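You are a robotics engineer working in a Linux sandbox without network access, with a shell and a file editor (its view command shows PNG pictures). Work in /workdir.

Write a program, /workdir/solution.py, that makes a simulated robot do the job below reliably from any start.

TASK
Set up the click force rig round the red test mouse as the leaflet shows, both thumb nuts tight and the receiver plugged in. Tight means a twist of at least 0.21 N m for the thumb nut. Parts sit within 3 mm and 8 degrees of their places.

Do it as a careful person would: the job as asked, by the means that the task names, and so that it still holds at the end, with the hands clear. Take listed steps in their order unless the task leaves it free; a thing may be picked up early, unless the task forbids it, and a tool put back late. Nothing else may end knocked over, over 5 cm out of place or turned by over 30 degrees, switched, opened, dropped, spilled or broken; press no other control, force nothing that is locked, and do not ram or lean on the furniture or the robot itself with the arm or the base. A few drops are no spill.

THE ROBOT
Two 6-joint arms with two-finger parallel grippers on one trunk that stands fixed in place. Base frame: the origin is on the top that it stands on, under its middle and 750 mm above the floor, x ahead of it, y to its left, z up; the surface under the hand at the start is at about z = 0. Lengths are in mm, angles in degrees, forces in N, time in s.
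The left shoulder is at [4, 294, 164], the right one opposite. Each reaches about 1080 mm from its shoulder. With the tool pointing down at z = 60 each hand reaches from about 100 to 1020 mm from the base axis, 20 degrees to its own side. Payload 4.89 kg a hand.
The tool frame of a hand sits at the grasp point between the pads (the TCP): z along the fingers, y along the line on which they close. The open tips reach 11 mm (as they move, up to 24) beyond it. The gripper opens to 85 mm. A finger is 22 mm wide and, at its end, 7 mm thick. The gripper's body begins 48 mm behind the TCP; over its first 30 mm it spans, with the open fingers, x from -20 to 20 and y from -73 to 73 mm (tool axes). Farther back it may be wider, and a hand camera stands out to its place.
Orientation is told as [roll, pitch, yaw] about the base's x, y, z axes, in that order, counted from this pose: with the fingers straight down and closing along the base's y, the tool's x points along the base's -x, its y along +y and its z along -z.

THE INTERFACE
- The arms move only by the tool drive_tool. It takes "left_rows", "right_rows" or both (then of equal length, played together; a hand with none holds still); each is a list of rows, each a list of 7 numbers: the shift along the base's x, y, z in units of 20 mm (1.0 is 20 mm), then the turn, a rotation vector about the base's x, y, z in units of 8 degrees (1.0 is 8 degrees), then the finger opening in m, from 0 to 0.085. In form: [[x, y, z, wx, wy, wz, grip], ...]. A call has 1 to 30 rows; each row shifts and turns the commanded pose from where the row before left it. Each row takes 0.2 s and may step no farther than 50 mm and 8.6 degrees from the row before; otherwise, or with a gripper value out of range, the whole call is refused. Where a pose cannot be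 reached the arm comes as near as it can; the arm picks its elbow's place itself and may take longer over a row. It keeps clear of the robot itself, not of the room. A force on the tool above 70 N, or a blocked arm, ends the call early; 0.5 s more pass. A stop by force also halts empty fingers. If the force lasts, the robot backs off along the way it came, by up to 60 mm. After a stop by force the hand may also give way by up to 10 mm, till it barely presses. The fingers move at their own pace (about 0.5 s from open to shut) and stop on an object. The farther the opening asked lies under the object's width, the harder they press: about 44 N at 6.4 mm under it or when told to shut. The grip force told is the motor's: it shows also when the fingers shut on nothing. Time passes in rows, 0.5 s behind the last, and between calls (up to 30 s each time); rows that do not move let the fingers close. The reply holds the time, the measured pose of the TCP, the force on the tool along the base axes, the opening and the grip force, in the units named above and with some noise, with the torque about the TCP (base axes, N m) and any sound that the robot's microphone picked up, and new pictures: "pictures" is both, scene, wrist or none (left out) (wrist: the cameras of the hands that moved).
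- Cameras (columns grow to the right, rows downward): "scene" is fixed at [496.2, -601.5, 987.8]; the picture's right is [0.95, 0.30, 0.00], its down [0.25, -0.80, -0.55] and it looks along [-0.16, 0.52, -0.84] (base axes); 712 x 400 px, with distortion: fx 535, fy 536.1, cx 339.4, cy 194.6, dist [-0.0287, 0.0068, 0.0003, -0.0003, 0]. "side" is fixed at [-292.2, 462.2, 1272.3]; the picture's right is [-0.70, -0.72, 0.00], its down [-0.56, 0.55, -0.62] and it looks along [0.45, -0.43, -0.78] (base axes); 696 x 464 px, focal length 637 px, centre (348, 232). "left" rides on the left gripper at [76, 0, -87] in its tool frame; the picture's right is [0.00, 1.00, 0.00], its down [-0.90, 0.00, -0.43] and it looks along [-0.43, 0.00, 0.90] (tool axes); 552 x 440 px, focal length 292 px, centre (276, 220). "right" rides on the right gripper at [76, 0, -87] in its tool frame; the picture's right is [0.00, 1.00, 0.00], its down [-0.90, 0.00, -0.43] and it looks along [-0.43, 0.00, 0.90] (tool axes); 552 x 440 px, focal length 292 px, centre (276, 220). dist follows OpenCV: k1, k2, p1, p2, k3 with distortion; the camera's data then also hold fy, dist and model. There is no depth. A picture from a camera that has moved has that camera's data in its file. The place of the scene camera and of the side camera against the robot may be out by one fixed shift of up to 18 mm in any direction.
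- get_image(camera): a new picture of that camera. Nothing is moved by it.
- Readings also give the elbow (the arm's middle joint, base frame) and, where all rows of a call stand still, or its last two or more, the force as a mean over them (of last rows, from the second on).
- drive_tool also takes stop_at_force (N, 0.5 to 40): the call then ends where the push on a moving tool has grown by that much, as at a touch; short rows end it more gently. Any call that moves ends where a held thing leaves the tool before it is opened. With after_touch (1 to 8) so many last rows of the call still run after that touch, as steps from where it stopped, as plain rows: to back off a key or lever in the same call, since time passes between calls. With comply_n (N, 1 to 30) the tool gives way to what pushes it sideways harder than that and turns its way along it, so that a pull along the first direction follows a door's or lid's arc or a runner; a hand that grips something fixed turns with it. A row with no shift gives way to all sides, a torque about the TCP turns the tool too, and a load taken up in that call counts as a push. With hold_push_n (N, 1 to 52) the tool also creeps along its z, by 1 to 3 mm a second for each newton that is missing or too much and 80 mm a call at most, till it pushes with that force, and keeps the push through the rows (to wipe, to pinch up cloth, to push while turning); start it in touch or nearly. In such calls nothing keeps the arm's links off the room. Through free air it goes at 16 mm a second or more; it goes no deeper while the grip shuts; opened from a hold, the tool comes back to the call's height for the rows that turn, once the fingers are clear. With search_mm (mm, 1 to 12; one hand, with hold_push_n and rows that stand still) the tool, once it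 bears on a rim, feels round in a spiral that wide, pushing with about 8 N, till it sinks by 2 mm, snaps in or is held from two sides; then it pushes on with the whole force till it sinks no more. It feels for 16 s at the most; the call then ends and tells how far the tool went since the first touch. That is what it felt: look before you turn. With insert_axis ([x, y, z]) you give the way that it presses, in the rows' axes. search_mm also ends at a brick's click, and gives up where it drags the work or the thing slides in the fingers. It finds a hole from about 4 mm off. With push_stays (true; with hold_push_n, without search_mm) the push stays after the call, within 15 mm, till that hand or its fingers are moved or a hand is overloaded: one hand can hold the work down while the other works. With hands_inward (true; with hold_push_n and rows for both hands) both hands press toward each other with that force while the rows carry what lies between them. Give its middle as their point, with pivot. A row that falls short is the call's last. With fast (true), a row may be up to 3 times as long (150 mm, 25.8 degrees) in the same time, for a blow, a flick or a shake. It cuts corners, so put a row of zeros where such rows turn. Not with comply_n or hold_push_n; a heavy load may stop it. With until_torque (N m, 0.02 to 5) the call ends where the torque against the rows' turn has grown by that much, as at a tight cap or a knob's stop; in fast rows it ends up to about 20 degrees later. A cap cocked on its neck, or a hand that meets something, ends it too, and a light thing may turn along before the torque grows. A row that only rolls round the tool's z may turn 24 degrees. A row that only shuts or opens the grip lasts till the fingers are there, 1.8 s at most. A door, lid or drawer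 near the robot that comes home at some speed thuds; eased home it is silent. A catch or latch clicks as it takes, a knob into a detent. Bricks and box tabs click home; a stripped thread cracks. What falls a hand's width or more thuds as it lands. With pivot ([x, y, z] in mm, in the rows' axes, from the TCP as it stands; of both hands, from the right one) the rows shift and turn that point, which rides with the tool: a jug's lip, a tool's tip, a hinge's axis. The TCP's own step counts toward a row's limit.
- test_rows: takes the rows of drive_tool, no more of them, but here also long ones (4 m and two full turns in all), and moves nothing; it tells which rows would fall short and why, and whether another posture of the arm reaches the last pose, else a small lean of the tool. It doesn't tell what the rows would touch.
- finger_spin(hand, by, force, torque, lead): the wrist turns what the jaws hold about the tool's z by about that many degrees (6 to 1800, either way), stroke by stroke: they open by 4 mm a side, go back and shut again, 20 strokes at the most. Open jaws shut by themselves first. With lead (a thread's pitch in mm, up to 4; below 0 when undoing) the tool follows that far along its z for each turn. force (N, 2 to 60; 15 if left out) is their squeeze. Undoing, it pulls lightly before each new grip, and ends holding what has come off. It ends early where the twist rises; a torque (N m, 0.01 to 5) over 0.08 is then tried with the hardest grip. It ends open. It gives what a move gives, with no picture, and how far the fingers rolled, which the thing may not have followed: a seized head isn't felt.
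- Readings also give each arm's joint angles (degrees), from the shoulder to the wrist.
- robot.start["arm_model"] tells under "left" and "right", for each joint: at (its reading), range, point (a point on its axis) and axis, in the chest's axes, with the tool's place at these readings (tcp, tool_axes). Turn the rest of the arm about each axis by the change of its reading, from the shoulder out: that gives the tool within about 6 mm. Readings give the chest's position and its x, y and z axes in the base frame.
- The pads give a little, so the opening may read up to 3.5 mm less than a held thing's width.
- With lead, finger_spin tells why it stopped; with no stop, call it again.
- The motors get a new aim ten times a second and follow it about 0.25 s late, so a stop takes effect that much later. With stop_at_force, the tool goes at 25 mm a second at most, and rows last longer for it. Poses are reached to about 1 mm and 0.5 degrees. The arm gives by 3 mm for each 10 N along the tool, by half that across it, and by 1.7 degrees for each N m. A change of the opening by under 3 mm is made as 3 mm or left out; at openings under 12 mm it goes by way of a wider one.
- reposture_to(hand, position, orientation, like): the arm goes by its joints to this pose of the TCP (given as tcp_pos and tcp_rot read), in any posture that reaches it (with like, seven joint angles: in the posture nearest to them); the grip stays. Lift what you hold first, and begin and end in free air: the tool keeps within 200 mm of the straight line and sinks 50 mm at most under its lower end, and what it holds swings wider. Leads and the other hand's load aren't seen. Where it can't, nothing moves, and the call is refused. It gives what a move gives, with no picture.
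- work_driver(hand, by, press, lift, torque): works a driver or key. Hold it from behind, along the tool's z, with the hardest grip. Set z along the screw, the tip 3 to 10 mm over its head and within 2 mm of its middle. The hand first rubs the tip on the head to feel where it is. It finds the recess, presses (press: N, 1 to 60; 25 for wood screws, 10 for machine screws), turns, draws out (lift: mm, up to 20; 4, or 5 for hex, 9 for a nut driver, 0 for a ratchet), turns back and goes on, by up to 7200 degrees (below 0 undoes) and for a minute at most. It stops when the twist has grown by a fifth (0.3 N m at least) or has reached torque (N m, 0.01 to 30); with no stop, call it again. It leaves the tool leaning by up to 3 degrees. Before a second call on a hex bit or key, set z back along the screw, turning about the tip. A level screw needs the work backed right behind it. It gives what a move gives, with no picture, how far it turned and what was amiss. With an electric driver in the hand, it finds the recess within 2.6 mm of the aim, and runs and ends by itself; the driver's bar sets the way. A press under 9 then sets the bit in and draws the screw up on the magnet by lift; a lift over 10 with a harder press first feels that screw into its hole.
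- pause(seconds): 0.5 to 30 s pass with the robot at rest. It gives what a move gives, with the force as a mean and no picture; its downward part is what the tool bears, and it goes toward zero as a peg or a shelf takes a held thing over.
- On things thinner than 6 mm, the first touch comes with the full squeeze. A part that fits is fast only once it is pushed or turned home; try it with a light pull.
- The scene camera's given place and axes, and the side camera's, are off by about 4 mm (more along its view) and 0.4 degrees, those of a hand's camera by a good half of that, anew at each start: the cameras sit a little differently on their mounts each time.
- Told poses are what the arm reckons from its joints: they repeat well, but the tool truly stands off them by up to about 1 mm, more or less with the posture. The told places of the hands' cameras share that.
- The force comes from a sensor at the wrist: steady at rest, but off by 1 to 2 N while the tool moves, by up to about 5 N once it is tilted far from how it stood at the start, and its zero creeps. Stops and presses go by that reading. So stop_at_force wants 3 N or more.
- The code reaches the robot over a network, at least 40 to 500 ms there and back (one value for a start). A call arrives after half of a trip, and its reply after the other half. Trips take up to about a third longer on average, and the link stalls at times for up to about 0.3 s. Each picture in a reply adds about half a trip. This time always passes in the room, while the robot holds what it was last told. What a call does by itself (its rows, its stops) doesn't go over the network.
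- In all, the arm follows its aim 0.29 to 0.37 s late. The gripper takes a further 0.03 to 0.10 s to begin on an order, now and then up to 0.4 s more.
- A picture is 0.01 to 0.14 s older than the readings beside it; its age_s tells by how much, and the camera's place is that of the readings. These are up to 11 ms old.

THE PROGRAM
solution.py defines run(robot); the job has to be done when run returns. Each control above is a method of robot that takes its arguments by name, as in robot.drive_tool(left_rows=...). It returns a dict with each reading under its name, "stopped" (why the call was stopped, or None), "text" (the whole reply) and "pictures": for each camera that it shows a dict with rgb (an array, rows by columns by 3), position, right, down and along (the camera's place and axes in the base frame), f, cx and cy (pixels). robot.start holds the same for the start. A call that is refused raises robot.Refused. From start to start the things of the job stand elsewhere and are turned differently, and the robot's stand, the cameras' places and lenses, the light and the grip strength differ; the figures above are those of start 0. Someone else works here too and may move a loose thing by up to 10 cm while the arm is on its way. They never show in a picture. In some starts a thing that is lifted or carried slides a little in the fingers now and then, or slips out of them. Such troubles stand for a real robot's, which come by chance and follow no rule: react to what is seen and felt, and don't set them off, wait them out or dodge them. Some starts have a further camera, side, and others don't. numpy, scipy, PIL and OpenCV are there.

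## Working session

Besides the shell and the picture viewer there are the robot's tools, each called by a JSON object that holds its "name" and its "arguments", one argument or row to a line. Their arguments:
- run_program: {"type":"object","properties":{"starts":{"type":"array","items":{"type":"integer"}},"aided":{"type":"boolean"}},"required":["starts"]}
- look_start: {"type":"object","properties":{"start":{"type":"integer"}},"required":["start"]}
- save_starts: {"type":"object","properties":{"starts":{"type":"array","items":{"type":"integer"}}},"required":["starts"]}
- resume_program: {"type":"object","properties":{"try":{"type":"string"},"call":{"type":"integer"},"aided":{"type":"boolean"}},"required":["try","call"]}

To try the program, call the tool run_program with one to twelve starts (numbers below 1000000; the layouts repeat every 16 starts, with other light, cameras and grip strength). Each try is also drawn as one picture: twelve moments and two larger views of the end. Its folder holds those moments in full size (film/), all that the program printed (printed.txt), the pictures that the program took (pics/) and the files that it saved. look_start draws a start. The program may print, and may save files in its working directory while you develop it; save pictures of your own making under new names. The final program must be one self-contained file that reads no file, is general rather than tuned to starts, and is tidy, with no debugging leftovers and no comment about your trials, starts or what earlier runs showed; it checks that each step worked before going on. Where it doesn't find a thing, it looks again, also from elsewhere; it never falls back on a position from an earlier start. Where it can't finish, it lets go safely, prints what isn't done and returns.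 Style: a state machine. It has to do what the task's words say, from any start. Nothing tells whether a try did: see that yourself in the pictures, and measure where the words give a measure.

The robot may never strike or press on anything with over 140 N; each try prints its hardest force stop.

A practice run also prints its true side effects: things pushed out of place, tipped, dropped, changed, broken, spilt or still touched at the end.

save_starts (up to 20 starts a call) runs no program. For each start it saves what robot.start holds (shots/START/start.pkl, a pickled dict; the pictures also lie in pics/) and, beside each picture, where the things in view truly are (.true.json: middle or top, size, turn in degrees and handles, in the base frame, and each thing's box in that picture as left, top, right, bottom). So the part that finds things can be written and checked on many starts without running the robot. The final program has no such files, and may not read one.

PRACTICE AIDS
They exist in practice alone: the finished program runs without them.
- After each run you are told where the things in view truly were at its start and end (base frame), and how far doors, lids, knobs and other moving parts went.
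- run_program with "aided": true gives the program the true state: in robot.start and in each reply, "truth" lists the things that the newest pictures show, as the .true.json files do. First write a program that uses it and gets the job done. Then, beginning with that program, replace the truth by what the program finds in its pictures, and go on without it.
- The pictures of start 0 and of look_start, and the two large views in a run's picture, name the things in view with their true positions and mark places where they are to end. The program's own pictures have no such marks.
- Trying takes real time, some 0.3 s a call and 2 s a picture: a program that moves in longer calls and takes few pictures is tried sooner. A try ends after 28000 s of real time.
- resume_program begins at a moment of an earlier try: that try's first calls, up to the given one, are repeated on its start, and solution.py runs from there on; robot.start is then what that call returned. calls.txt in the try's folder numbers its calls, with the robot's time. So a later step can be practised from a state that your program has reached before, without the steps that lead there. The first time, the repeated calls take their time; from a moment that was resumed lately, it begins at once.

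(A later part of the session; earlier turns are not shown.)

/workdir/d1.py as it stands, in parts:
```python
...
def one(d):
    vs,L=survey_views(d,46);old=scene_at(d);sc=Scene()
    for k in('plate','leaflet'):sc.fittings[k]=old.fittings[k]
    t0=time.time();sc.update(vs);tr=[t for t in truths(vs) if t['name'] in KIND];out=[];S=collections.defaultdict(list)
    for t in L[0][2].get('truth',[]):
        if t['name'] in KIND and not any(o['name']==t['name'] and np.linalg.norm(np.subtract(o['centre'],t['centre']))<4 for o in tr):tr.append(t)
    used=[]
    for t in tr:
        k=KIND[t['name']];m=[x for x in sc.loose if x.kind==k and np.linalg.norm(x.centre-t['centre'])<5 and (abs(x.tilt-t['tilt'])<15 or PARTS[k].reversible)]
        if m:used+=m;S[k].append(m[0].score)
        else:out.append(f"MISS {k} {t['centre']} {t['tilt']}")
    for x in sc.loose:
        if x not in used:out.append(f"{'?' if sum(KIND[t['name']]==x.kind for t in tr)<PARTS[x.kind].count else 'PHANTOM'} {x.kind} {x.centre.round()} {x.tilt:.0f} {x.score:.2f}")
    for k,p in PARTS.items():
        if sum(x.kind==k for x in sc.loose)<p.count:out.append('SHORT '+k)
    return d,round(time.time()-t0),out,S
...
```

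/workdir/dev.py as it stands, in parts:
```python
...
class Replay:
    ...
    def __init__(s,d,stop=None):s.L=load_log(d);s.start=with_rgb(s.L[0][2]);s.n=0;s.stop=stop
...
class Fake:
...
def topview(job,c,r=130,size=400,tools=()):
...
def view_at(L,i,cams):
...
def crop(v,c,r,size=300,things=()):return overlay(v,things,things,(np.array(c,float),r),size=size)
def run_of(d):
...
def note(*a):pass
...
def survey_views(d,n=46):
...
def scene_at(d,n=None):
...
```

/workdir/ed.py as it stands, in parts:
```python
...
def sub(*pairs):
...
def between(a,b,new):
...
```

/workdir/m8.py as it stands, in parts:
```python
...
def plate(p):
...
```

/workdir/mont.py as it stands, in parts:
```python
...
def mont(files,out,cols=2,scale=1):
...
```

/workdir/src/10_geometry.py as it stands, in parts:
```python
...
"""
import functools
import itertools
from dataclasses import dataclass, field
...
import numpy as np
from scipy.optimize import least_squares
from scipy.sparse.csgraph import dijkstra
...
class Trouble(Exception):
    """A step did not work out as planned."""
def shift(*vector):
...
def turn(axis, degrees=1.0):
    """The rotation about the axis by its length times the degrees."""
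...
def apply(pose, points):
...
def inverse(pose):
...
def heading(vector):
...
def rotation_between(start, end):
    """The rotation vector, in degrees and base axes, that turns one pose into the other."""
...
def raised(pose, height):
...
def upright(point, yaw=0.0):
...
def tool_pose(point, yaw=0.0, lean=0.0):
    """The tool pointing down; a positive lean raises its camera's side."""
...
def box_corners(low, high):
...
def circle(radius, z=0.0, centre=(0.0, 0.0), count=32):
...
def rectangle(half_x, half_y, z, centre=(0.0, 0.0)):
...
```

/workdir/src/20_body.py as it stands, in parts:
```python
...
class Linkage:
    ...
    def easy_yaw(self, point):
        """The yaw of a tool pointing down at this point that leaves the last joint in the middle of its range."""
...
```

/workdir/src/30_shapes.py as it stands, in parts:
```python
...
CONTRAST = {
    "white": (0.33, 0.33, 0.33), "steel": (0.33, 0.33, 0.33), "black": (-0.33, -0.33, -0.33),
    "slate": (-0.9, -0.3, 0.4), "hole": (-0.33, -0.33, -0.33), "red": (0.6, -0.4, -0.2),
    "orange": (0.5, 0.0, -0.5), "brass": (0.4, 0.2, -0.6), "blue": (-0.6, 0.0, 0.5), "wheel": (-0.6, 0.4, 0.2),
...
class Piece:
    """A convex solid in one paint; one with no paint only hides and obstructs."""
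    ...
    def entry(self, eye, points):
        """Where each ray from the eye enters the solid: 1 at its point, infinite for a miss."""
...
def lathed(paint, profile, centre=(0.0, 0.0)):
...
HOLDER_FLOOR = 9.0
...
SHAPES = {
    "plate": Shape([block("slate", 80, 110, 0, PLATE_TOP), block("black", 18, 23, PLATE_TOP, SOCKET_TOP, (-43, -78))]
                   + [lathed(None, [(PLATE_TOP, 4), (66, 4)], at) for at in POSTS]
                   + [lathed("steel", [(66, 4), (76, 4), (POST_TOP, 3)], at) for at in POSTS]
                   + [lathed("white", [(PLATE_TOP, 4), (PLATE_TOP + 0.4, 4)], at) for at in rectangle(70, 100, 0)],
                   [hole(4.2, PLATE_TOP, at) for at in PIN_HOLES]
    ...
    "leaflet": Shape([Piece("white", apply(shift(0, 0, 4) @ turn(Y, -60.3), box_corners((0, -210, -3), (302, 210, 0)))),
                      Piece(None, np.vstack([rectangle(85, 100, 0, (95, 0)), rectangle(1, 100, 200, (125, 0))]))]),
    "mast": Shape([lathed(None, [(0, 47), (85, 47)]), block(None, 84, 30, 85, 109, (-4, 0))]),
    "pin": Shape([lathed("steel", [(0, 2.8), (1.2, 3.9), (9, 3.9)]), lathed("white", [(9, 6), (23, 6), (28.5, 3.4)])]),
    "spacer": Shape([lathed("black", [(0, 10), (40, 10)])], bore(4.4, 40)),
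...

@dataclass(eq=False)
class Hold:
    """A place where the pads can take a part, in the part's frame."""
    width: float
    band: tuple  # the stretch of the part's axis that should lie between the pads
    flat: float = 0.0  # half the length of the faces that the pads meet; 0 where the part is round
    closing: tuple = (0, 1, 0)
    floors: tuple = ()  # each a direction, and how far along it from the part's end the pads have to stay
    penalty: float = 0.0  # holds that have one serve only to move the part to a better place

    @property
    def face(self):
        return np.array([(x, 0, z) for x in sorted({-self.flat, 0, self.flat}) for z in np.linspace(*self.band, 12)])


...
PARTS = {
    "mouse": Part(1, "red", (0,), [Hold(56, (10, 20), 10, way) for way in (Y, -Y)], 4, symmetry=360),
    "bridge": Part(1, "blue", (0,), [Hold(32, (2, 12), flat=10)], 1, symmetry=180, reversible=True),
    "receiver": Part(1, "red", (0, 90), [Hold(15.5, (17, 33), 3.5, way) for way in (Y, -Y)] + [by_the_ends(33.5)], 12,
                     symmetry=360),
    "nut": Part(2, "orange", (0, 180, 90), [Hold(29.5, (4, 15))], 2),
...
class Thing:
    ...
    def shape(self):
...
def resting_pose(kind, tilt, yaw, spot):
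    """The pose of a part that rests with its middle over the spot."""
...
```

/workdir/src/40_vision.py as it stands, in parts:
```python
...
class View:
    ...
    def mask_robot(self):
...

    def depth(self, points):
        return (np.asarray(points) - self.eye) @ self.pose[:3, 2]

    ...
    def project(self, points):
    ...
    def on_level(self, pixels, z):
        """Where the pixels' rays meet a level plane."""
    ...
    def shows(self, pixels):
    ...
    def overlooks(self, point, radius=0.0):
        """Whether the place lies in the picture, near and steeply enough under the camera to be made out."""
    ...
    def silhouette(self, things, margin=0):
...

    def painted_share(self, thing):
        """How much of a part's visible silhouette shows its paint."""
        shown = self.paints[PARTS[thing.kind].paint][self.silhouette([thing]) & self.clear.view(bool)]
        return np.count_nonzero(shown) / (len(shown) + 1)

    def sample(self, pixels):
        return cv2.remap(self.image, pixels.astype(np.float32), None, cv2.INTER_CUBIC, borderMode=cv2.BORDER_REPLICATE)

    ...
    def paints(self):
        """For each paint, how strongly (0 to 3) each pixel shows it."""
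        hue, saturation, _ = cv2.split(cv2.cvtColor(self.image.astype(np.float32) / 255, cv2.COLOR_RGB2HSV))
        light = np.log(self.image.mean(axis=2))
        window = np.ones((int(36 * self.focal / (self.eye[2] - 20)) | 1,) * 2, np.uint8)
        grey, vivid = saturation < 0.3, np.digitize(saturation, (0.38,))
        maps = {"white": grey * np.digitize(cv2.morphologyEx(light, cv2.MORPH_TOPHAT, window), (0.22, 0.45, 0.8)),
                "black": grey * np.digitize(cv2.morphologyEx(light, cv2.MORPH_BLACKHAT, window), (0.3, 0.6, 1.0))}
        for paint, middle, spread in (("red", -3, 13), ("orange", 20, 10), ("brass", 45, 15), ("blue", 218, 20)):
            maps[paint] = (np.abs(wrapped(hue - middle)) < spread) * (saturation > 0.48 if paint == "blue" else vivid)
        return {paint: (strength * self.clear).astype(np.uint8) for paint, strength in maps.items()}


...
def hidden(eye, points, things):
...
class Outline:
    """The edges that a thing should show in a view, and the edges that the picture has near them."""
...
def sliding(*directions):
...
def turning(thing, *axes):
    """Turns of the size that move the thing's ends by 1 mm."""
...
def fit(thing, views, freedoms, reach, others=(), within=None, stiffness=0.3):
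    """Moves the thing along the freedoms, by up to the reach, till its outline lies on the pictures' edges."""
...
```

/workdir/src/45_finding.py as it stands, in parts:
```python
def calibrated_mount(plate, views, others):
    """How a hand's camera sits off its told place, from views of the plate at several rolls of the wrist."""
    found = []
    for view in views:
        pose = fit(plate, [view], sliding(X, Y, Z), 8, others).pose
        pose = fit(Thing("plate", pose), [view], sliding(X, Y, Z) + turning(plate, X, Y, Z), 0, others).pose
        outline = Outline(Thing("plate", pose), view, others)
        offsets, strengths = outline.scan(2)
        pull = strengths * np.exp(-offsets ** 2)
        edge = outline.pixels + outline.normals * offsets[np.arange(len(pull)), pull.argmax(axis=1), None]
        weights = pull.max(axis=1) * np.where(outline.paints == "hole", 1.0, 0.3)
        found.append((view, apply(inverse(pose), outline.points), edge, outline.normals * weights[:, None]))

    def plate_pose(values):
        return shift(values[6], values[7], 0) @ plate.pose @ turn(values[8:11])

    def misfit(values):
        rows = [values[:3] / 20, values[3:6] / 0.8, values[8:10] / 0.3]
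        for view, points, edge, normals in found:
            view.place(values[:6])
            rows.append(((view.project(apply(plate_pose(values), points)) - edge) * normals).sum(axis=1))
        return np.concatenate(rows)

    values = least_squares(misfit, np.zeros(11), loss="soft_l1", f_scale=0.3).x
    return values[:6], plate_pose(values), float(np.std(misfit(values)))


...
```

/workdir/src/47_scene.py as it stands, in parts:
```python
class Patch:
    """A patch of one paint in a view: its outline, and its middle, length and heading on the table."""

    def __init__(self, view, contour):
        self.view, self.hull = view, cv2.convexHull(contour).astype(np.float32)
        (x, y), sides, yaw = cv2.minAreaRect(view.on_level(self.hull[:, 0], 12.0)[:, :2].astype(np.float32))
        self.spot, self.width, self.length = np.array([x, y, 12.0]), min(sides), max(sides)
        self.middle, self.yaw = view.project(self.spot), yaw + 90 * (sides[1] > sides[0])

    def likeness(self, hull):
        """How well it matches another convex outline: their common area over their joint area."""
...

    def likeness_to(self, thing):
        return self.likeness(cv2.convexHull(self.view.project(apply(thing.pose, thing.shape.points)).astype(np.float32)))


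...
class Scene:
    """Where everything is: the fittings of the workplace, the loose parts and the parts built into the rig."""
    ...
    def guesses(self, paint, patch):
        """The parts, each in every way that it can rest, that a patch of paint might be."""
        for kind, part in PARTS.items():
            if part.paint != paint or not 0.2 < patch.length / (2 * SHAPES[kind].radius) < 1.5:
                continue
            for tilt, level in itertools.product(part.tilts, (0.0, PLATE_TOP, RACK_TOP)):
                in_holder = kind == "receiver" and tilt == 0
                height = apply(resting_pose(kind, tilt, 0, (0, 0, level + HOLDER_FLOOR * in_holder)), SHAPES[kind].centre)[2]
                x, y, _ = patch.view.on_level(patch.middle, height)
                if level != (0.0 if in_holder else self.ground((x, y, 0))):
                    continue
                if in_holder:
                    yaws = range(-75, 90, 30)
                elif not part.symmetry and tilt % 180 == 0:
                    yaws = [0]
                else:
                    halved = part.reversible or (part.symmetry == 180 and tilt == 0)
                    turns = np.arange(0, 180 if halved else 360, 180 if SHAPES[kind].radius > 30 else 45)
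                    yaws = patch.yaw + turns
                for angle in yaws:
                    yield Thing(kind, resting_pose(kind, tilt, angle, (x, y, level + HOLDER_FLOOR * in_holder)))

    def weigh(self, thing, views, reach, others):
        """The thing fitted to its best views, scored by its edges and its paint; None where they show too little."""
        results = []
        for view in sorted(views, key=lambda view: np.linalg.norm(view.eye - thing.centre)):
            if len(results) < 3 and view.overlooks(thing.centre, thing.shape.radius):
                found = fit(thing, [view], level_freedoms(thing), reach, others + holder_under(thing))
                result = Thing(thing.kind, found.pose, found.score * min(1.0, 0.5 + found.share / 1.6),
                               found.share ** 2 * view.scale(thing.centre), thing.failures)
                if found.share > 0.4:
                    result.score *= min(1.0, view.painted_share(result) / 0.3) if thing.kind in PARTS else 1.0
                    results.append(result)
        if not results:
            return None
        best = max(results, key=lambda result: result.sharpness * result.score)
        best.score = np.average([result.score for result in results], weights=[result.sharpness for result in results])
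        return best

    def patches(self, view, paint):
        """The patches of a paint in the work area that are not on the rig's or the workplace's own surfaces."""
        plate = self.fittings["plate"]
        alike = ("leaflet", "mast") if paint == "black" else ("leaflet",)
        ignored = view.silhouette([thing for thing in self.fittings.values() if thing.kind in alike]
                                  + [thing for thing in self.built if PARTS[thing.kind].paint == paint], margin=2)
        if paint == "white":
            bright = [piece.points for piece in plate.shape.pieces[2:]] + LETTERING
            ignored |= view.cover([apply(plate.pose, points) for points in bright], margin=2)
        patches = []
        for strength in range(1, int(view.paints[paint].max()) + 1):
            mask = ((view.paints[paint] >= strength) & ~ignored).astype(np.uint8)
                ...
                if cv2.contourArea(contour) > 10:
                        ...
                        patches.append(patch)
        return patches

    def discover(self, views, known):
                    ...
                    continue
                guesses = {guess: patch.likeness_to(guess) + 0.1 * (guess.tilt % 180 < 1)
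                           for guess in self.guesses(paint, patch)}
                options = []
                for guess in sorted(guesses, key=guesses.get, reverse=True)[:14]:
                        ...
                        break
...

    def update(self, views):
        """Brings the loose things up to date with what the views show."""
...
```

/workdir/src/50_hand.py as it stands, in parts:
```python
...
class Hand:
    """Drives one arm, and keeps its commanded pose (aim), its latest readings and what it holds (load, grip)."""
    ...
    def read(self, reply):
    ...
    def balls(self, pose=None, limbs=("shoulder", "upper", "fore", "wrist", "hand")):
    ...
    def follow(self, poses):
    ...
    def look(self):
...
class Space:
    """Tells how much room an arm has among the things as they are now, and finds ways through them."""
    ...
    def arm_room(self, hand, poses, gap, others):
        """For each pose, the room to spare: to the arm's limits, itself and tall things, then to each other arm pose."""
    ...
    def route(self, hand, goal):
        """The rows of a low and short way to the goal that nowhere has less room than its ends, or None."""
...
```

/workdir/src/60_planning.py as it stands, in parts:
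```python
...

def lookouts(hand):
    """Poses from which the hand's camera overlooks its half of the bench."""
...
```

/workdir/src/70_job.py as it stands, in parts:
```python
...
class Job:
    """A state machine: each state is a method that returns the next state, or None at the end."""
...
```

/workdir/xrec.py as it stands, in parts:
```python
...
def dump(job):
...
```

```bash
cd /workdir && export OMP_NUM_THREADS=1 && python - <<'EOF'
from ed import *
sub('''    "white": (0.33, 0.33, 0.33), "steel": (0.33, 0.33, 0.33), "black": (-0.33, -0.33, -0.33),
    "slate"''','''    "white": (0.33, 0.33, 0.33), "steel": (0.33, 0.33, 0.33), "cream": (1.5, 1.5, -2.0), "black": (-0.33, -0.33, -0.33),
    "slate"''',
'lathed("white", [(9, 6), (23, 6), (28.5, 3.4)])','lathed("cream", [(9, 6), (23, 6), (28.5, 3.4)])',
'''        maps = {"white": grey * np.digitize(cv2.morphologyEx(light, cv2.MORPH_TOPHAT, window), (0.22, 0.45, 0.8)),
''','''        usual = cv2.medianBlur((light * 40).astype(np.uint8), min(2 * len(window) + 1, 201)) / 40
        bright = np.minimum(cv2.morphologyEx(light, cv2.MORPH_TOPHAT, window), light - usual + 0.08)
        maps = {"white": grey * np.digitize(bright, (0.22, 0.45, 0.8)),
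''',
'''    def likeness_to(self, thing):
        return self.likeness(cv2.convexHull(self.view.project(apply(thing.pose, thing.shape.points)).astype(np.float32)))
''','''    def likeness_to(self, points):
        return self.likeness(cv2.convexHull(self.view.project(points).astype(np.float32)))
''',
'''                guesses = {guess: patch.likeness_to(guess) + 0.1 * (guess.tilt % 180 < 1)
                           for guess in self.guesses(paint, patch)}
''','''                guesses = dict(self.guesses(paint, patch))
''',
'''        """The parts, each in every way that it can rest, that a patch of paint might be."""
''','''        """The parts, in every way that they can rest, that a patch of paint might be, and how like it they look."""
        if paint == "white":  # of a standing pin, often only the top is lit
            pose = raised(shift(patch.view.on_level(patch.middle, 26.0)), -26.0)
            yield Thing("pin", pose), 0.2 + patch.likeness_to(apply(pose, circle(5, 26.0)))
''',
'''                    yield Thing(kind, resting_pose(kind, tilt, angle, (x, y, level + HOLDER_FLOOR * in_holder)))
''','''                    pose = resting_pose(kind, tilt, angle, (x, y, level + HOLDER_FLOOR * in_holder))
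                    yield Thing(kind, pose), 0.1 * (tilt % 180 == 0) + patch.likeness_to(apply(pose, SHAPES[kind].points))
''',
'view.painted_share(result) / 0.3)','view.painted_share(result) / (0.12 if thing.kind == "pin" else 0.3))')
EOF
sed -i 's/if x not in used:out/if x not in used and not(x.kind=="nut" and sum(y.kind=="nut" for y in sc.loose)==2):out/' d1.py; timeout 570 python d1.py
```

```text
008_start0 | 12 | MISS plunger [135.0, -60.0, 8.0] 81 | SHORT plunger
008_start2 | 8
008_start3 | 9
008_start4 | 8 | MISS plunger [437.0, 122.0, 8.0] 81 | SHORT plunger
008_start5 | 7
008_start6 | 8
008_start7 | 8
008_start8 | 8 | MISS plunger [463.0, 249.0, 8.0] 81 | SHORT plunger
009_start2 | 7 | MISS plunger [523.0, 277.0, 8.0] 81 | SHORT plunger
010_start0 | 9 | MISS plunger [135.0, -60.0, 8.0] 81 | SHORT plunger
010_start1 | 9
010_start10 | 7
010_start11 | 11
010_start3 | 9 | MISS plunger [167.0, -146.0, 8.0] 81 | SHORT plunger
010_start4 | 8 | MISS plunger [437.0, 122.0, 8.0] 81 | MISS plunger [337.0, 326.0, 8.0] 81 | SHORT plunger
011_start12 | 8
011_start13 | 7
011_start14 | 9 | MISS plunger [490.0, 175.0, 8.0] 81 | MISS plunger [109.0, -119.0, 8.0] 81 | SHORT plunger
011_start15 | 10
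011_start9 | 9 | MISS plunger [195.0, 51.0, 8.0] 81 | SHORT plunger
pin [0.51 0.61 0.74 0.8 ]
mouse [0.53 0.53 0.59 0.68]
bridge [0.62 0.62 0.71 0.78]
spacer [0.76 0.79 0.82 0.89]
bush [0.66 0.68 0.75 0.8 ]
weight [0.62 0.64 0.69 0.73]
plunger [0.43 0.49 0.6  0.68]
receiver [0.61 0.62 0.66 0.7 ]
nut [0.7  0.74 0.79 0.82]
```

```bash
cd /workdir && export OMP_NUM_THREADS=1 && cat > t1.py <<'EOF'
exec(open('dev.py').read())
ims=[]
for d,c in (('008_start0',(135,-60)),('008_start4',(437,122)),('008_start8',(463,249)),('009_start2',(523,277)),('011_start14',(109,-119)),('011_start9',(195,51))):
    vs,L=survey_views(d,46);c=np.array([*c,8.])
    near=sorted([v for v in vs if v.overlooks(c) and v.shows(v.project(c))],key=lambda v:np.linalg.norm(v.eye-c))[:2]
    for v in near:
        ims.append(crop(v,c,50,190));w=v.paints['white'];v.image=np.dstack([w*60.+60]*3);ims.append(crop(v,c,50,190))
mont(ims,'o.png',8)
EOF
python t1.py
```

```text
(no output)
```

View /workdir/o.png

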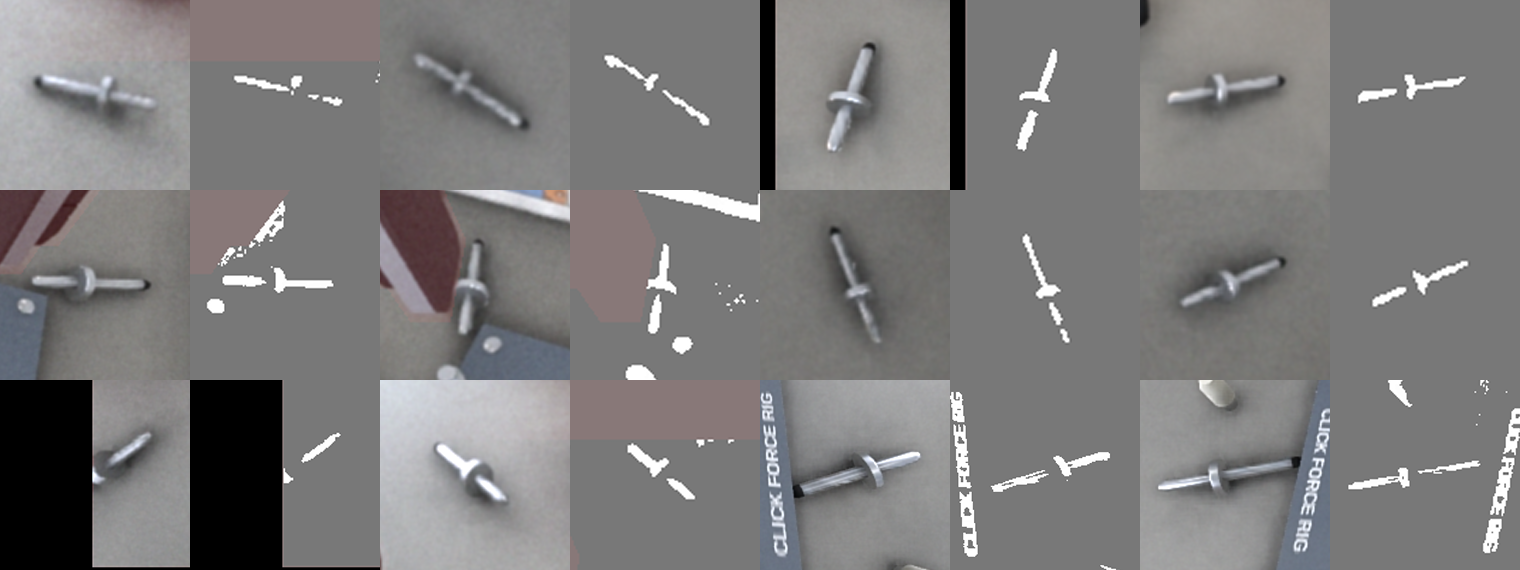

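```bash
cd /workdir && export OMP_NUM_THREADS=1 && python - <<'EOF'
from ed import *
sub('''        bright = np.minimum(cv2.morphologyEx(light, cv2.MORPH_TOPHAT, window), light - usual + 0.08)
        maps = {"white": grey * np.digitize(bright, (0.22, 0.45, 0.8)),
''','''        bright = cv2.morphologyEx(light, cv2.MORPH_TOPHAT, window)
        maps = {"white": grey * (bright > 0.22) * (1 + np.digitize(np.minimum(bright, light - usual + 0.08), (0.22, 0.45, 0.8))),
''','(0 to 3) each','(0 to 4) each')
between('''        for strength in range(1, int(view.paints''','''        return patches''','''        for strength, span in itertools.product(range(1, int(view.paints[paint].max()) + 1), (3, 11)):
            mask = ((view.paints[paint] >= strength) & ~ignored).astype(np.uint8)
            groups = cv2.connectedComponents(cv2.dilate(mask, np.ones((span, span), np.uint8)))[1] * mask
            for rows, columns in value_indices(groups, ignore_value=0).values():
                if len(rows) > 14:
                    patch = Patch(view, np.c_[columns, rows].astype(np.int32))
                    if (view.overlooks(patch.spot) and np.linalg.norm(patch.spot - plate.centre) < self.work_radius
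                            and patch.width > 3 and all(patch.likeness(other.hull) < 0.7 for other in patches)):
                        patches.append(patch)
''')
sub('from scipy.optimize import','from scipy.ndimage import value_indices\nfrom scipy.optimize import','''    def __init__(self, view, contour):
        self.view, self.hull = view, cv2.convexHull(contour)''','''    def __init__(self, view, pixels):
        self.view, self.hull = view, cv2.convexHull(pixels)''')
EOF
timeout 570 python d1.py
```

```text
008_start0 | 21
008_start2 | 19
008_start3 | 19
008_start4 | 16
008_start5 | 17
008_start6 | 16
008_start7 | 20
008_start8 | 17
009_start2 | 18
010_start0 | 20
010_start1 | 19
010_start10 | 17
010_start11 | 20
010_start3 | 17
010_start4 | 16
011_start12 | 17
011_start13 | 18
011_start14 | 19
011_start15 | 19
011_start9 | 18
pin [0.55 0.61 0.75 0.81]
mouse [0.53 0.53 0.59 0.68]
bridge [0.62 0.62 0.71 0.78]
spacer [0.76 0.79 0.82 0.89]
bush [0.66 0.68 0.75 0.8 ]
plunger [0.52 0.55 0.62 0.66]
weight [0.62 0.64 0.69 0.73]
receiver [0.61 0.62 0.67 0.71]
nut [0.7  0.74 0.79 0.82]
```

```bash
cd /workdir && export OMP_NUM_THREADS=1 && python - <<'EOF'
from ed import *
sub('''                      Piece(None, np.vstack([rectangle(85''','''                      Piece(None, apply(shift(0, 0, 4) @ turn(Y, -60.3), box_corners((0, -209, -9), (60, 209, -1)))),
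                      Piece(None, np.vstack([rectangle(85''',
'''        ignored = view.silhouette([thing for thing in self.fittings.values() if thing.kind in alike]
                                  + [thing for thing in self.built if PARTS[thing.kind].paint == paint], margin=2)
''','''        margin = int(1000 / view.eye[2])
        ignored = view.silhouette([thing for thing in self.fittings.values() if thing.kind in alike]
                                  + [thing for thing in self.built if PARTS[thing.kind].paint == paint], margin)
''','for points in bright], margin=2)','for points in bright], margin)',
'''    penalty: float = 0.0  # holds that have one serve only to move the part to a better place

    @property
    def face(self):
        return np.array([(x, 0, z) for''','''    penalty: float = 0.0  # holds that have one serve only to move the part to a better place
    aside: float = 0.0  # how far off the part's axis, along its x

    @property
    def face(self):
        return np.array([(self.aside + x, 0, z) for''',
'''[Hold(32, (2, 12), flat=10)], 1, symmetry=180, reversible=True),''','''[Hold(32, (2, 12), 10, penalty=abs(x) / 30, aside=x) for x in (0, 40, -40, 80, -80)],
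                   1, symmetry=180, reversible=True),''')
EOF
mkdir -p scenes; cat > mk.py <<'EOF'
exec(open('dev.py').read())
from multiprocessing import Pool
def one(d):
    vs,L=survey_views(d,46);old=scene_at(d);sc=Scene()
    for k in('plate','leaflet'):sc.fittings[k]=old.fittings[k]
    sc.update(vs);pickle.dump(dict(fittings=[(t.kind,t.pose,t.score) for t in sc.fittings.values()],loose=[(t.kind,t.pose,t.score) for t in sc.loose]),open('scenes/%s.pkl'%d.split('start')[1],'wb'));return d,len(sc.loose)
with Pool(2) as P:print(P.map(one,'010_start0 010_start1 008_start2 010_start3 010_start4 008_start5 008_start6 008_start7 008_start8 011_start9 010_start10 010_start11 011_start12 011_start13 011_start14 011_start15'.split()))
EOF
python mk.py
cat >> dev.py <<'EOF'
def layout(n):
    D=pickle.load(open(f'/workdir/scenes/{n}.pkl','rb'));job=Job(Fake())
    job.scene.fittings={k:Thing(k,p,s) for k,p,s in D['fittings']};job.scene.loose=[Thing(*t) for t in D['loose']]
    for h in job.hands:h.aim=h.pose=h.parks[0]
    return job
EOF
python - <<'EOF'
exec(open('dev.py').read())
ims=[]
for n in range(16):
    j=layout(n);im=topview(j,(300,0),560,400)[70:330];cv2.putText(im,str(n),(5,15),0,.6,(0,0,255));ims.append(im)
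mont(ims,'o.png',4)
EOF
```

```text
[('010_start0', 17), ('010_start1', 17), ('008_start2', 17), ('010_start3', 17), ('010_start4', 17), ('008_start5', 17), ('008_start6', 17), ('008_start7', 17), ('008_start8', 17), ('011_start9', 17), ('010_start10', 17), ('010_start11', 17), ('011_start12', 17), ('011_start13', 17), ('011_start14', 17), ('011_start15', 17)]
```

```bash
cd /workdir && export OMP_NUM_THREADS=1 && cp -r src src_old && cat > src/65_crew.py <<'EOF'
# ---------------------------------------------------------------------------- both arms together

class Arms:
    """Moves the two hands about the scene without touching anything, and looks with their cameras."""

    def __init__(self, robot, scene):
        self.scene, self.hands = scene, [Hand(robot, side) for side in ("left", "right")]
        self.hands[0].other, self.hands[1].other = self.hands[::-1]

    def go(self, hand, goal):
        """Moves the hand along a clear way; returns False where there is none."""
        poses = [goal] if np.allclose(hand.aim, goal) else Space(self.scene).route(hand, goal)
        if poses:
            hand.follow(poses)
        return bool(poses)

    def rest(self, hand):
        return np.allclose(hand.aim, hand.parks[0]) or self.go(hand, hand.parks[0])

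    def rest_both(self):
        for hand in self.hands * 2:
            self.rest(hand)

    def reach(self, hand, goal, *later):
        """Like go, but first parks the other arm if it is in the way of the goal or of the later poses."""
        other = hand.other
        own, stay, *room = Space(self.scene).arm_room(hand, np.array([goal, *later]), hand.gap,
                                                      [other.balls(), *other.parked_balls]).min(axis=1)
        if own < -6:
            return False
        if stay > (0 if other.aim[2, 3] > 300 else 150) and self.go(hand, goal):
            return True
        for index in np.argsort(-np.minimum(room, 30), kind="stable"):
            if room[index] > 0:
                parked = self.go(other, other.parks[index]) or (self.rest(hand) and self.go(other, other.parks[index]))
                if parked and self.go(hand, goal):
                    return True
        return False

    def hover(self, spot, tool, turned=0.0):
        """Brings a hand into the tool pose, given from the spot, at any yaw; returns that hand, or None."""
        for hand in sorted(self.hands, key=lambda hand: np.linalg.norm(hand.aim[:3, 3] - spot)):
            for yaw in hand.linkage.easy_yaw(spot) + turned + np.array([0, 60, -60, 120, -120, 180]):
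                if self.reach(hand, upright(spot, yaw) @ tool):
                    return hand
        return None

    def look_at(self, spot, height, turned=0.0):
        """A view of the spot from above, in a list; an empty one where no hand gets there."""
        hand = self.hover(spot * (1, 1, 0), tool_pose((60, 0, height), 0, 10), turned)
        return [hand.look()] if hand else []

    def look_from(self, hand, poses):
        return [hand.look() for pose in poses if self.go(hand, pose)]

    def look_twice(self, hand):
        """Two views from near the hand's pose, which together tell depth."""
        middle, views = hand.aim, []
        for pose in (middle @ shift(0, -28, 0), middle @ shift(0, 28, 0), middle, raised(middle, 30)):
            if len(views) < 2:
                views += self.look_from(hand, [pose])
        return views

    def look_round(self, hand, attempt=0):
        """Views of the hand's half of the bench, from other places at each attempt."""
        side, swerve = hand.outward, 25 * np.sin(2.4 * attempt)
        self.rest(hand.other)
        return self.look_from(hand, [tool_pose((x - abs(swerve), side * y + swerve, 260), side * yaw + swerve, 10)
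                                     for x, y, yaw in ((330, 470, 90), (330, 260, 90), (150, 110, 0), (340, 40, 0))])

    def calibrate(self, hand):
        """Learns how the hand's camera sits, and with that the plate's pose; returns the views taken."""
        plate = self.scene.fittings["plate"]
        self.rest(hand.other)
        yaws = hand.linkage.easy_yaw(plate.centre) + np.array([-135, -45, 45, 135])
        views = self.look_from(hand, [upright(plate.pose[:3, 3], yaw) @ tool_pose((40, 0, height))
                                      for yaw, height in zip(yaws, (150, 120, 150, 120))])
        if len(views) < 2:
            raise Trouble(f"the {hand.side} hand does not get over the base plate")
        for _ in range(2):
            hand.camera.mount_error, pose, misfit = calibrated_mount(plate, views)
            plate.pose = upright(pose[:3, 3], heading(pose[:3, 0]))
            for view in views:
                view.mask_robot()
        note(self, 'calib', hand.side, len(views), hand.camera.mount_error, pose[:3, 3], round(misfit, 2))  # DEV
        return views


# ---------------------------------------------------------------------------- close looks

def rig_in(scene, views):
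    """The rig's pose as these views have it: the arm's readings are off by a little, differently in each posture."""
    plate = scene.fittings["plate"]
    found = fit(plate, views, sliding(X, Y, Z) + turning(plate, Z), 1.5, scene.things)
    note(None, ' rig', found.pose[:3, 3] - plate.pose[:3, 3], rotation_between(plate.pose, found.pose)[2], found.score, found.edges)  # DEV
    if found.score < 0.2:
        raise Trouble("the base plate does not show where it was")
    return found.pose


def part_on(seat, step, scene, views):
    """The step's part as it shows on its seat or on the way down to it, or None."""
    others, best = [thing for thing in scene.things if thing is not step.part], None
    for lift in (0, *np.arange(step.depth, 2, -4.5)):
        thing = Thing(step.kind, raised(seat, lift))
        tilts = turning(thing, X, Y)
        spins = turning(thing, Z) if PARTS[step.kind].symmetry else []
        for freedoms, reach in ((tilts + sliding(Z) if step.kind == "plunger" else sliding(X, Y, Z / 2), 4),
                                (sliding(X, Y, Z) + tilts + spins, 0), (sliding(X, Y, Z) + tilts + spins, 0)):
            found = fit(thing, views, freedoms, reach, others, stiffness=2.0)
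            thing.pose = found.pose
        painted = max(view.painted_share(thing, others) for view in views)
        thing.score = found.score * painted * min(1.0, found.edges / 40) - (0.1 if lift else 0.0)
        if best is None or thing.score > best.score:
            best = thing
        if best.score > 0.6:
            break
    note(None, ' on', step.kind, best.centre - apply(seat, best.shape.centre), best.tilt, best.score)  # DEV
    return best if best.score > 0.35 else None


def grip_in(hand, views):
    """The load's pose in the tool frame as the views have it; the known one unless another fits clearly better."""
    tool = views[-1].tool
    views = [view.moved_with_hand(views[-1]) for view in views]
    load = Thing(hand.load.kind, tool @ hand.grip)
    across, closing, along = tool[:3, :3].T
    slack = sliding(across, closing, along) + turning(load, across, closing, along)
    scores = {}
    for name, freedoms, reach, handicap in (("still", sliding(Z), 0.5, 0.0), ("sunk", sliding(Z), 12, 0.12),
                                            ("swung", sliding(Z) + turning(load, closing), 10, 0.18),
                                            ("moved", sliding(across, along) + turning(load, closing), 7, 0.22)):
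        pose = fit(load, views, freedoms, reach).pose
        scores[name] = fit(Thing(load.kind, pose), views, slack, 0, stiffness=150).score - handicap, pose
    best = max(scores, key=lambda name: scores[name][0])
    note(None, ' held', best, np.array([score for score, _ in scores.values()]), (inverse(tool) @ scores[best][1] - hand.grip)[:3, 3], rotation_between(load.pose, scores[best][1]) @ closing)  # DEV
    return hand.grip if best == "still" else inverse(tool) @ scores[best][1]


EOF
python - <<'EOF'
from ed import *
sub('def calibrated_mount(plate, views, others):','def calibrated_mount(plate, views):','sliding(X, Y, Z), 8, others).pose','sliding(X, Y, Z), 8).pose','turning(plate, X, Y, Z), 0, others).pose','turning(plate, X, Y, Z), 0).pose','Outline(Thing("plate", pose), view, others)','Outline(Thing("plate", pose), view)',
'import functools\n','import copy\nimport functools\n',
'''    def depth(self, points):''','''    def moved_with_hand(self, other):
        """This picture as if taken from where the other was, which is right for what the hand holds."""
        view = copy.copy(self)
        view.tool, view.pose, view.eye = other.tool, other.pose, other.eye
        return view

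    def depth(self, points):''',
'''min(1.0, view.painted_share(result) / (0.12 if thing.kind == "pin" else 0.3)) if''','view.painted_share(result) if')
between('    def painted_share(','    def sample(','''    def painted_share(self, thing, others=()):
        """How much of a part's visible surface shows its paint, as a share (up to 1) of what is to be expected."""
        rows, columns = np.nonzero(self.silhouette([thing]) & self.clear.view(bool))
        pixels = np.c_[columns, rows][::len(rows) // 300 + 1]
        if len(pixels) and others:
            rays, back = self.on_level(pixels, self.eye[2] - 1), inverse(thing.pose)
            depths = np.min([piece.entry(apply(back, self.eye), apply(back, rays)) for piece in thing.shape.pieces], axis=0)
            hit = np.isfinite(depths)
            pixels = pixels[hit][~hidden(self.eye, self.eye + (rays[hit] - self.eye) * depths[hit, None], others)]
        shown = self.paints[PARTS[thing.kind].paint][pixels[:, 1], pixels[:, 0]]
        return min(1.0, np.count_nonzero(shown) / (len(shown) + 1) / (0.12 if thing.kind == "pin" else 0.3))

''')
between('def lookouts(hand):','@dataclass(eq=False)\nclass Step','')
EOF
cat > g1.py <<'EOF'
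exec(open('dev.py').read())
from multiprocessing import Pool
def one(d):
    global note
    L,C=run_of(d);G=pickle.load(open(f'runs/{d}/grips.pkl','rb'));out=[];rng=np.random.default_rng(1);first=False
    for i,(k,g,what) in G.items():
        if what==' grip':g0=g;first=True;continue
        if not first or L[i-2][0]!='get_image':continue
        first=False;vs=[view_at(L,j,C) for j in(i-2,i)]
        class H:load=Thing(k,np.eye(4));grip=g0
        R=[];note=lambda *a:R.append(a[2:]);grip_in(H,vs);T=vs[1].tool
        H.grip=inverse(T)@raised(T@g0,4);g=grip_in(H,vs);e1=(T@g-T@g0)[:3,3]
        H.grip=shift(0,0,15)@turn(Y,10)@shift(0,0,-18)@g0;g=grip_in(H,vs);e2=(T@g-T@g0)[:3,3]
        out.append((k,f'{d[9:]} {i} {R[0][0]} {R[0][1]} | {R[1][0]} {R[1][1][1]-R[1][1][0]:.2f} {np.linalg.norm(e1):.1f} | {R[2][0]} {np.linalg.norm(e2[:2]):.1f}'))
    return out
with Pool(2) as P:
    for k,s in sorted(sum(P.map(one,sys.argv[1:]),[])):print(k,s)
EOF
python g1.py 010_start{0,1,3,4,10,11}
```

```text
bridge 10 250 still [0.63 0.49 0.21 0.24] | sunk 0.04 1.0 | still 1.5
bridge 11 276 still [0.67 0.55 0.48 0.46] | still -0.12 4.0 | moved 0.6
bridge 3 374 still [0.78 0.66 0.6  0.56] | still -0.12 4.0 | swung 0.6
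bridge 4 255 still [0.73 0.61 0.55 0.51] | still -0.12 4.0 | swung 0.5
bush 10 358 still [0.77 0.65 0.59 0.55] | still -0.12 4.0 | still 2.8
bush 10 431 still [0.83 0.71 0.65 0.61] | sunk 0.54 0.0 | swung 1.6
bush 11 355 still [0.94 0.82 0.76 0.72] | still -0.12 4.0 | moved 0.1
bush 11 420 still [0.84 0.72 0.66 0.62] | sunk 0.61 0.0 | moved 0.1
bush 3 454 still [0.81 0.69 0.66 0.63] | still -0.12 4.0 | still 2.8
bush 3 485 still [0.87 0.75 0.7  0.67] | still -0.11 4.0 | swung 1.3
bush 4 334 still [0.89 0.77 0.71 0.67] | still -0.12 4.0 | swung 1.2
bush 4 357 still [0.86 0.74 0.68 0.63] | sunk 0.57 0.0 | swung 1.4
mouse 0 212 still [0.65 0.53 0.48 0.44] | still -0.12 4.0 | moved 0.1
mouse 1 187 still [0.63 0.51 0.51 0.46] | still -0.12 4.0 | swung 0.1
mouse 10 176 still [0.43 0.31 0.31 0.27] | still -0.11 4.0 | swung 1.6
mouse 11 204 still [0.66 0.54 0.49 0.46] | still -0.12 4.0 | moved 0.1
mouse 3 303 still [0.67 0.55 0.5  0.46] | still -0.12 4.0 | swung 0.7
mouse 4 173 still [0.69 0.57 0.52 0.48] | still -0.12 4.0 | swung 0.7
nut 10 306 still [0.83 0.7  0.67 0.63] | sunk 0.33 0.1 | swung 0.7
nut 10 332 still [0.87 0.75 0.69 0.49] | still -0.10 4.0 | swung 0.5
nut 11 301 still [0.81 0.69 0.63 0.59] | still -0.12 4.0 | swung 0.5
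nut 11 326 still [0.89 0.77 0.71 0.69] | still -0.12 4.0 | moved 1.1
nut 3 399 still [0.9  0.78 0.71 0.69] | still -0.12 4.0 | swung 0.7
nut 3 429 still [0.88 0.76 0.7  0.69] | still -0.12 4.0 | moved 1.3
nut 4 281 still [0.56 0.44 0.4  0.35] | still -0.02 4.0 | still 1.6
nut 4 309 still [0.88 0.76 0.7  0.68] | still -0.12 4.0 | swung 0.4
pin 0 101 still [0.35 0.23 0.23 0.2 ] | still -0.01 4.0 | still 3.1
pin 0 163 still [0.48 0.36 0.39 0.38] | moved 0.11 6.3 | swung 3.7
pin 0 56 swung [0.48 0.36 0.61 0.39] | moved 0.01 4.6 | swung 5.3
pin 0 78 swung [0.38 0.26 0.38 0.25] | swung 0.00 4.5 | swung 6.2
pin 1 115 still [0.61 0.49 0.43 0.44] | sunk 0.18 0.1 | swung 3.8
pin 1 138 still [0.63 0.51 0.44 0.43] | still -0.12 4.0 | swung 0.1
pin 1 56 swung [0.5  0.39 0.55 0.48] | sunk 0.04 0.0 | swung 5.4
pin 1 79 still [0.44 0.32 0.43 0.39] | swung 0.03 4.0 | swung 6.2
pin 10 107 still [0.49 0.38 0.38 0.43] | swung 0.04 6.3 | swung 5.1
pin 10 130 still [0.55 0.43 0.38 0.34] | sunk 0.08 0.2 | swung 5.6
pin 10 56 swung [0.45 0.33 0.64 0.6 ] | sunk 0.01 0.0 | swung 5.5
pin 10 84 still [0.52 0.41 0.47 0.43] | swung 0.08 6.6 | swung 5.3
pin 11 102 still [0.36 0.24 0.28 0.24] | swung 0.06 3.8 | swung 5.9
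pin 11 128 swung [0.51 0.38 0.51 0.37] | swung 0.15 3.6 | swung 5.8
pin 11 56 still [0.43 0.31 0.42 0.34] | sunk 0.03 0.2 | still 3.1
pin 11 79 swung [0.42 0.29 0.48 0.43] | swung 0.06 3.5 | swung 5.7
pin 3 101 still [0.49 0.35 0.34 0.3 ] | still -0.14 4.0 | swung 0.9
pin 3 124 still [0.53 0.41 0.38 0.34] | sunk 0.12 0.3 | moved 4.2
pin 3 56 swung [0.53 0.41 0.55 0.49] | sunk 0.12 0.0 | swung 5.7
pin 3 78 still [0.49 0.38 0.41 0.42] | swung 0.11 6.7 | moved 0.5
pin 4 102 still [0.48 0.3  0.39 0.4 ] | swung 0.09 1.1 | swung 5.8
pin 4 125 still [0.58 0.46 0.44 0.41] | sunk 0.15 0.0 | swung 5.9
pin 4 56 swung [0.46 0.34 0.52 0.43] | swung -0.01 6.2 | swung 5.5
pin 4 79 swung [0.52 0.4  0.56 0.52] | swung 0.06 6.2 | still 3.2
plunger 10 475 still [0.81 0.69 0.63 0.59] | sunk 0.14 0.0 | swung 4.2
plunger 10 498 still [0.53 0.46 0.35 0.32] | still -0.12 4.0 | still 12.0
plunger 11 464 still [0.81 0.69 0.62 0.59] | sunk 0.16 0.2 | swung 4.1
plunger 11 489 still [0.69 0.57 0.5  0.47] | sunk 0.09 0.1 | sunk 12.0
plunger 4 380 still [0.73 0.61 0.55 0.51] | sunk 0.12 0.0 | swung 9.1
plunger 4 515 still [0.7  0.58 0.53 0.49] | sunk 0.11 0.0 | sunk 12.0
receiver 0 188 still [0.46 0.34 0.34 0.36] | swung 0.22 1.3 | still 3.9
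receiver 1 164 moved [0.45 0.33 0.46 0.46] | moved 0.23 4.2 | moved 3.4
receiver 10 153 still [0.44 0.32 0.43 0.42] | swung 0.21 1.5 | swung 0.8
receiver 11 154 still [0.44 0.32 0.39 0.36] | swung 0.28 6.1 | swung 0.7
receiver 3 148 still [0.54 0.42 0.5  0.43] | swung 0.32 7.1 | moved 2.9
receiver 3 266 still [0.51 0.39 0.45 0.5 ] | moved 0.28 6.8 | moved 4.1
receiver 4 150 still [0.48 0.36 0.45 0.47] | swung 0.29 1.3 | moved 3.6
spacer 0 236 still [0.78 0.66 0.59 0.57] | still -0.12 4.0 | moved 0.7
spacer 0 259 still [0.91 0.78 0.72 0.69] | sunk 0.41 0.2 | moved 0.9
spacer 1 211 still [0.92 0.8  0.74 0.7 ] | sunk 0.41 0.1 | moved 0.8
spacer 1 235 still [0.93 0.81 0.75 0.7 ] | sunk 0.50 0.0 | moved 1.0
spacer 10 200 still [0.83 0.71 0.64 0.58] | sunk 0.45 0.1 | moved 1.6
spacer 10 226 still [0.86 0.74 0.68 0.63] | sunk 0.48 0.1 | moved 1.7
spacer 11 228 still [0.85 0.73 0.67 0.65] | still -0.12 4.0 | moved 1.0
spacer 11 252 still [0.88 0.76 0.7  0.67] | still -0.12 4.0 | moved 0.8
spacer 3 327 still [0.89 0.77 0.71 0.67] | sunk 0.52 0.0 | moved 0.3
spacer 3 351 still [0.95 0.83 0.77 0.73] | still -0.13 4.0 | swung 0.9
spacer 4 197 still [0.88 0.76 0.7  0.66] | still -0.12 4.0 | moved 0.9
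spacer 4 221 still [0.69 0.57 0.51 0.54] | still -0.12 4.0 | moved 2.3
weight 10 524 still [0.86 0.74 0.69 0.67] | sunk 0.66 0.1 | swung 0.2
weight 10 553 still [0.78 0.66 0.59 0.5 ] | sunk 0.48 1.6 | swung 0.1
weight 11 526 still [0.84 0.72 0.65 0.64] | still -0.12 4.0 | swung 0.1
weight 11 553 still [0.83 0.71 0.64 0.63] | still -0.12 4.0 | swung 0.2
weight 4 540 still [0.82 0.7  0.65 0.6 ] | still -0.12 4.0 | swung 0.1
weight 4 564 still [0.82 0.7  0.64 0.6 ] | still -0.12 4.0 | swung 0.0
```

```bash
cd /workdir && export OMP_NUM_THREADS=1 && cat > t1.py <<'EOF'
exec(open('dev.py').read())
ims=[]
for d,i in (('010_start0',56),('010_start10',56),('010_start11',102),('010_start1',138),('010_start1',164),('010_start4',150),('010_start11',154),('010_start10',153)):
    L,C=run_of(d);G=pickle.load(open(f'runs/{d}/grips.pkl','rb'));k,g,_=[G[j] for j in G if j<i and G[j][2]==' grip'][-1]
    v=view_at(L,i,C);t=Thing(k,v.tool@g);ims.append(crop(v,t.centre,22,380,[t]))
mont(ims,'o.png',4)
EOF
python t1.py
```

```text
(no output)
```

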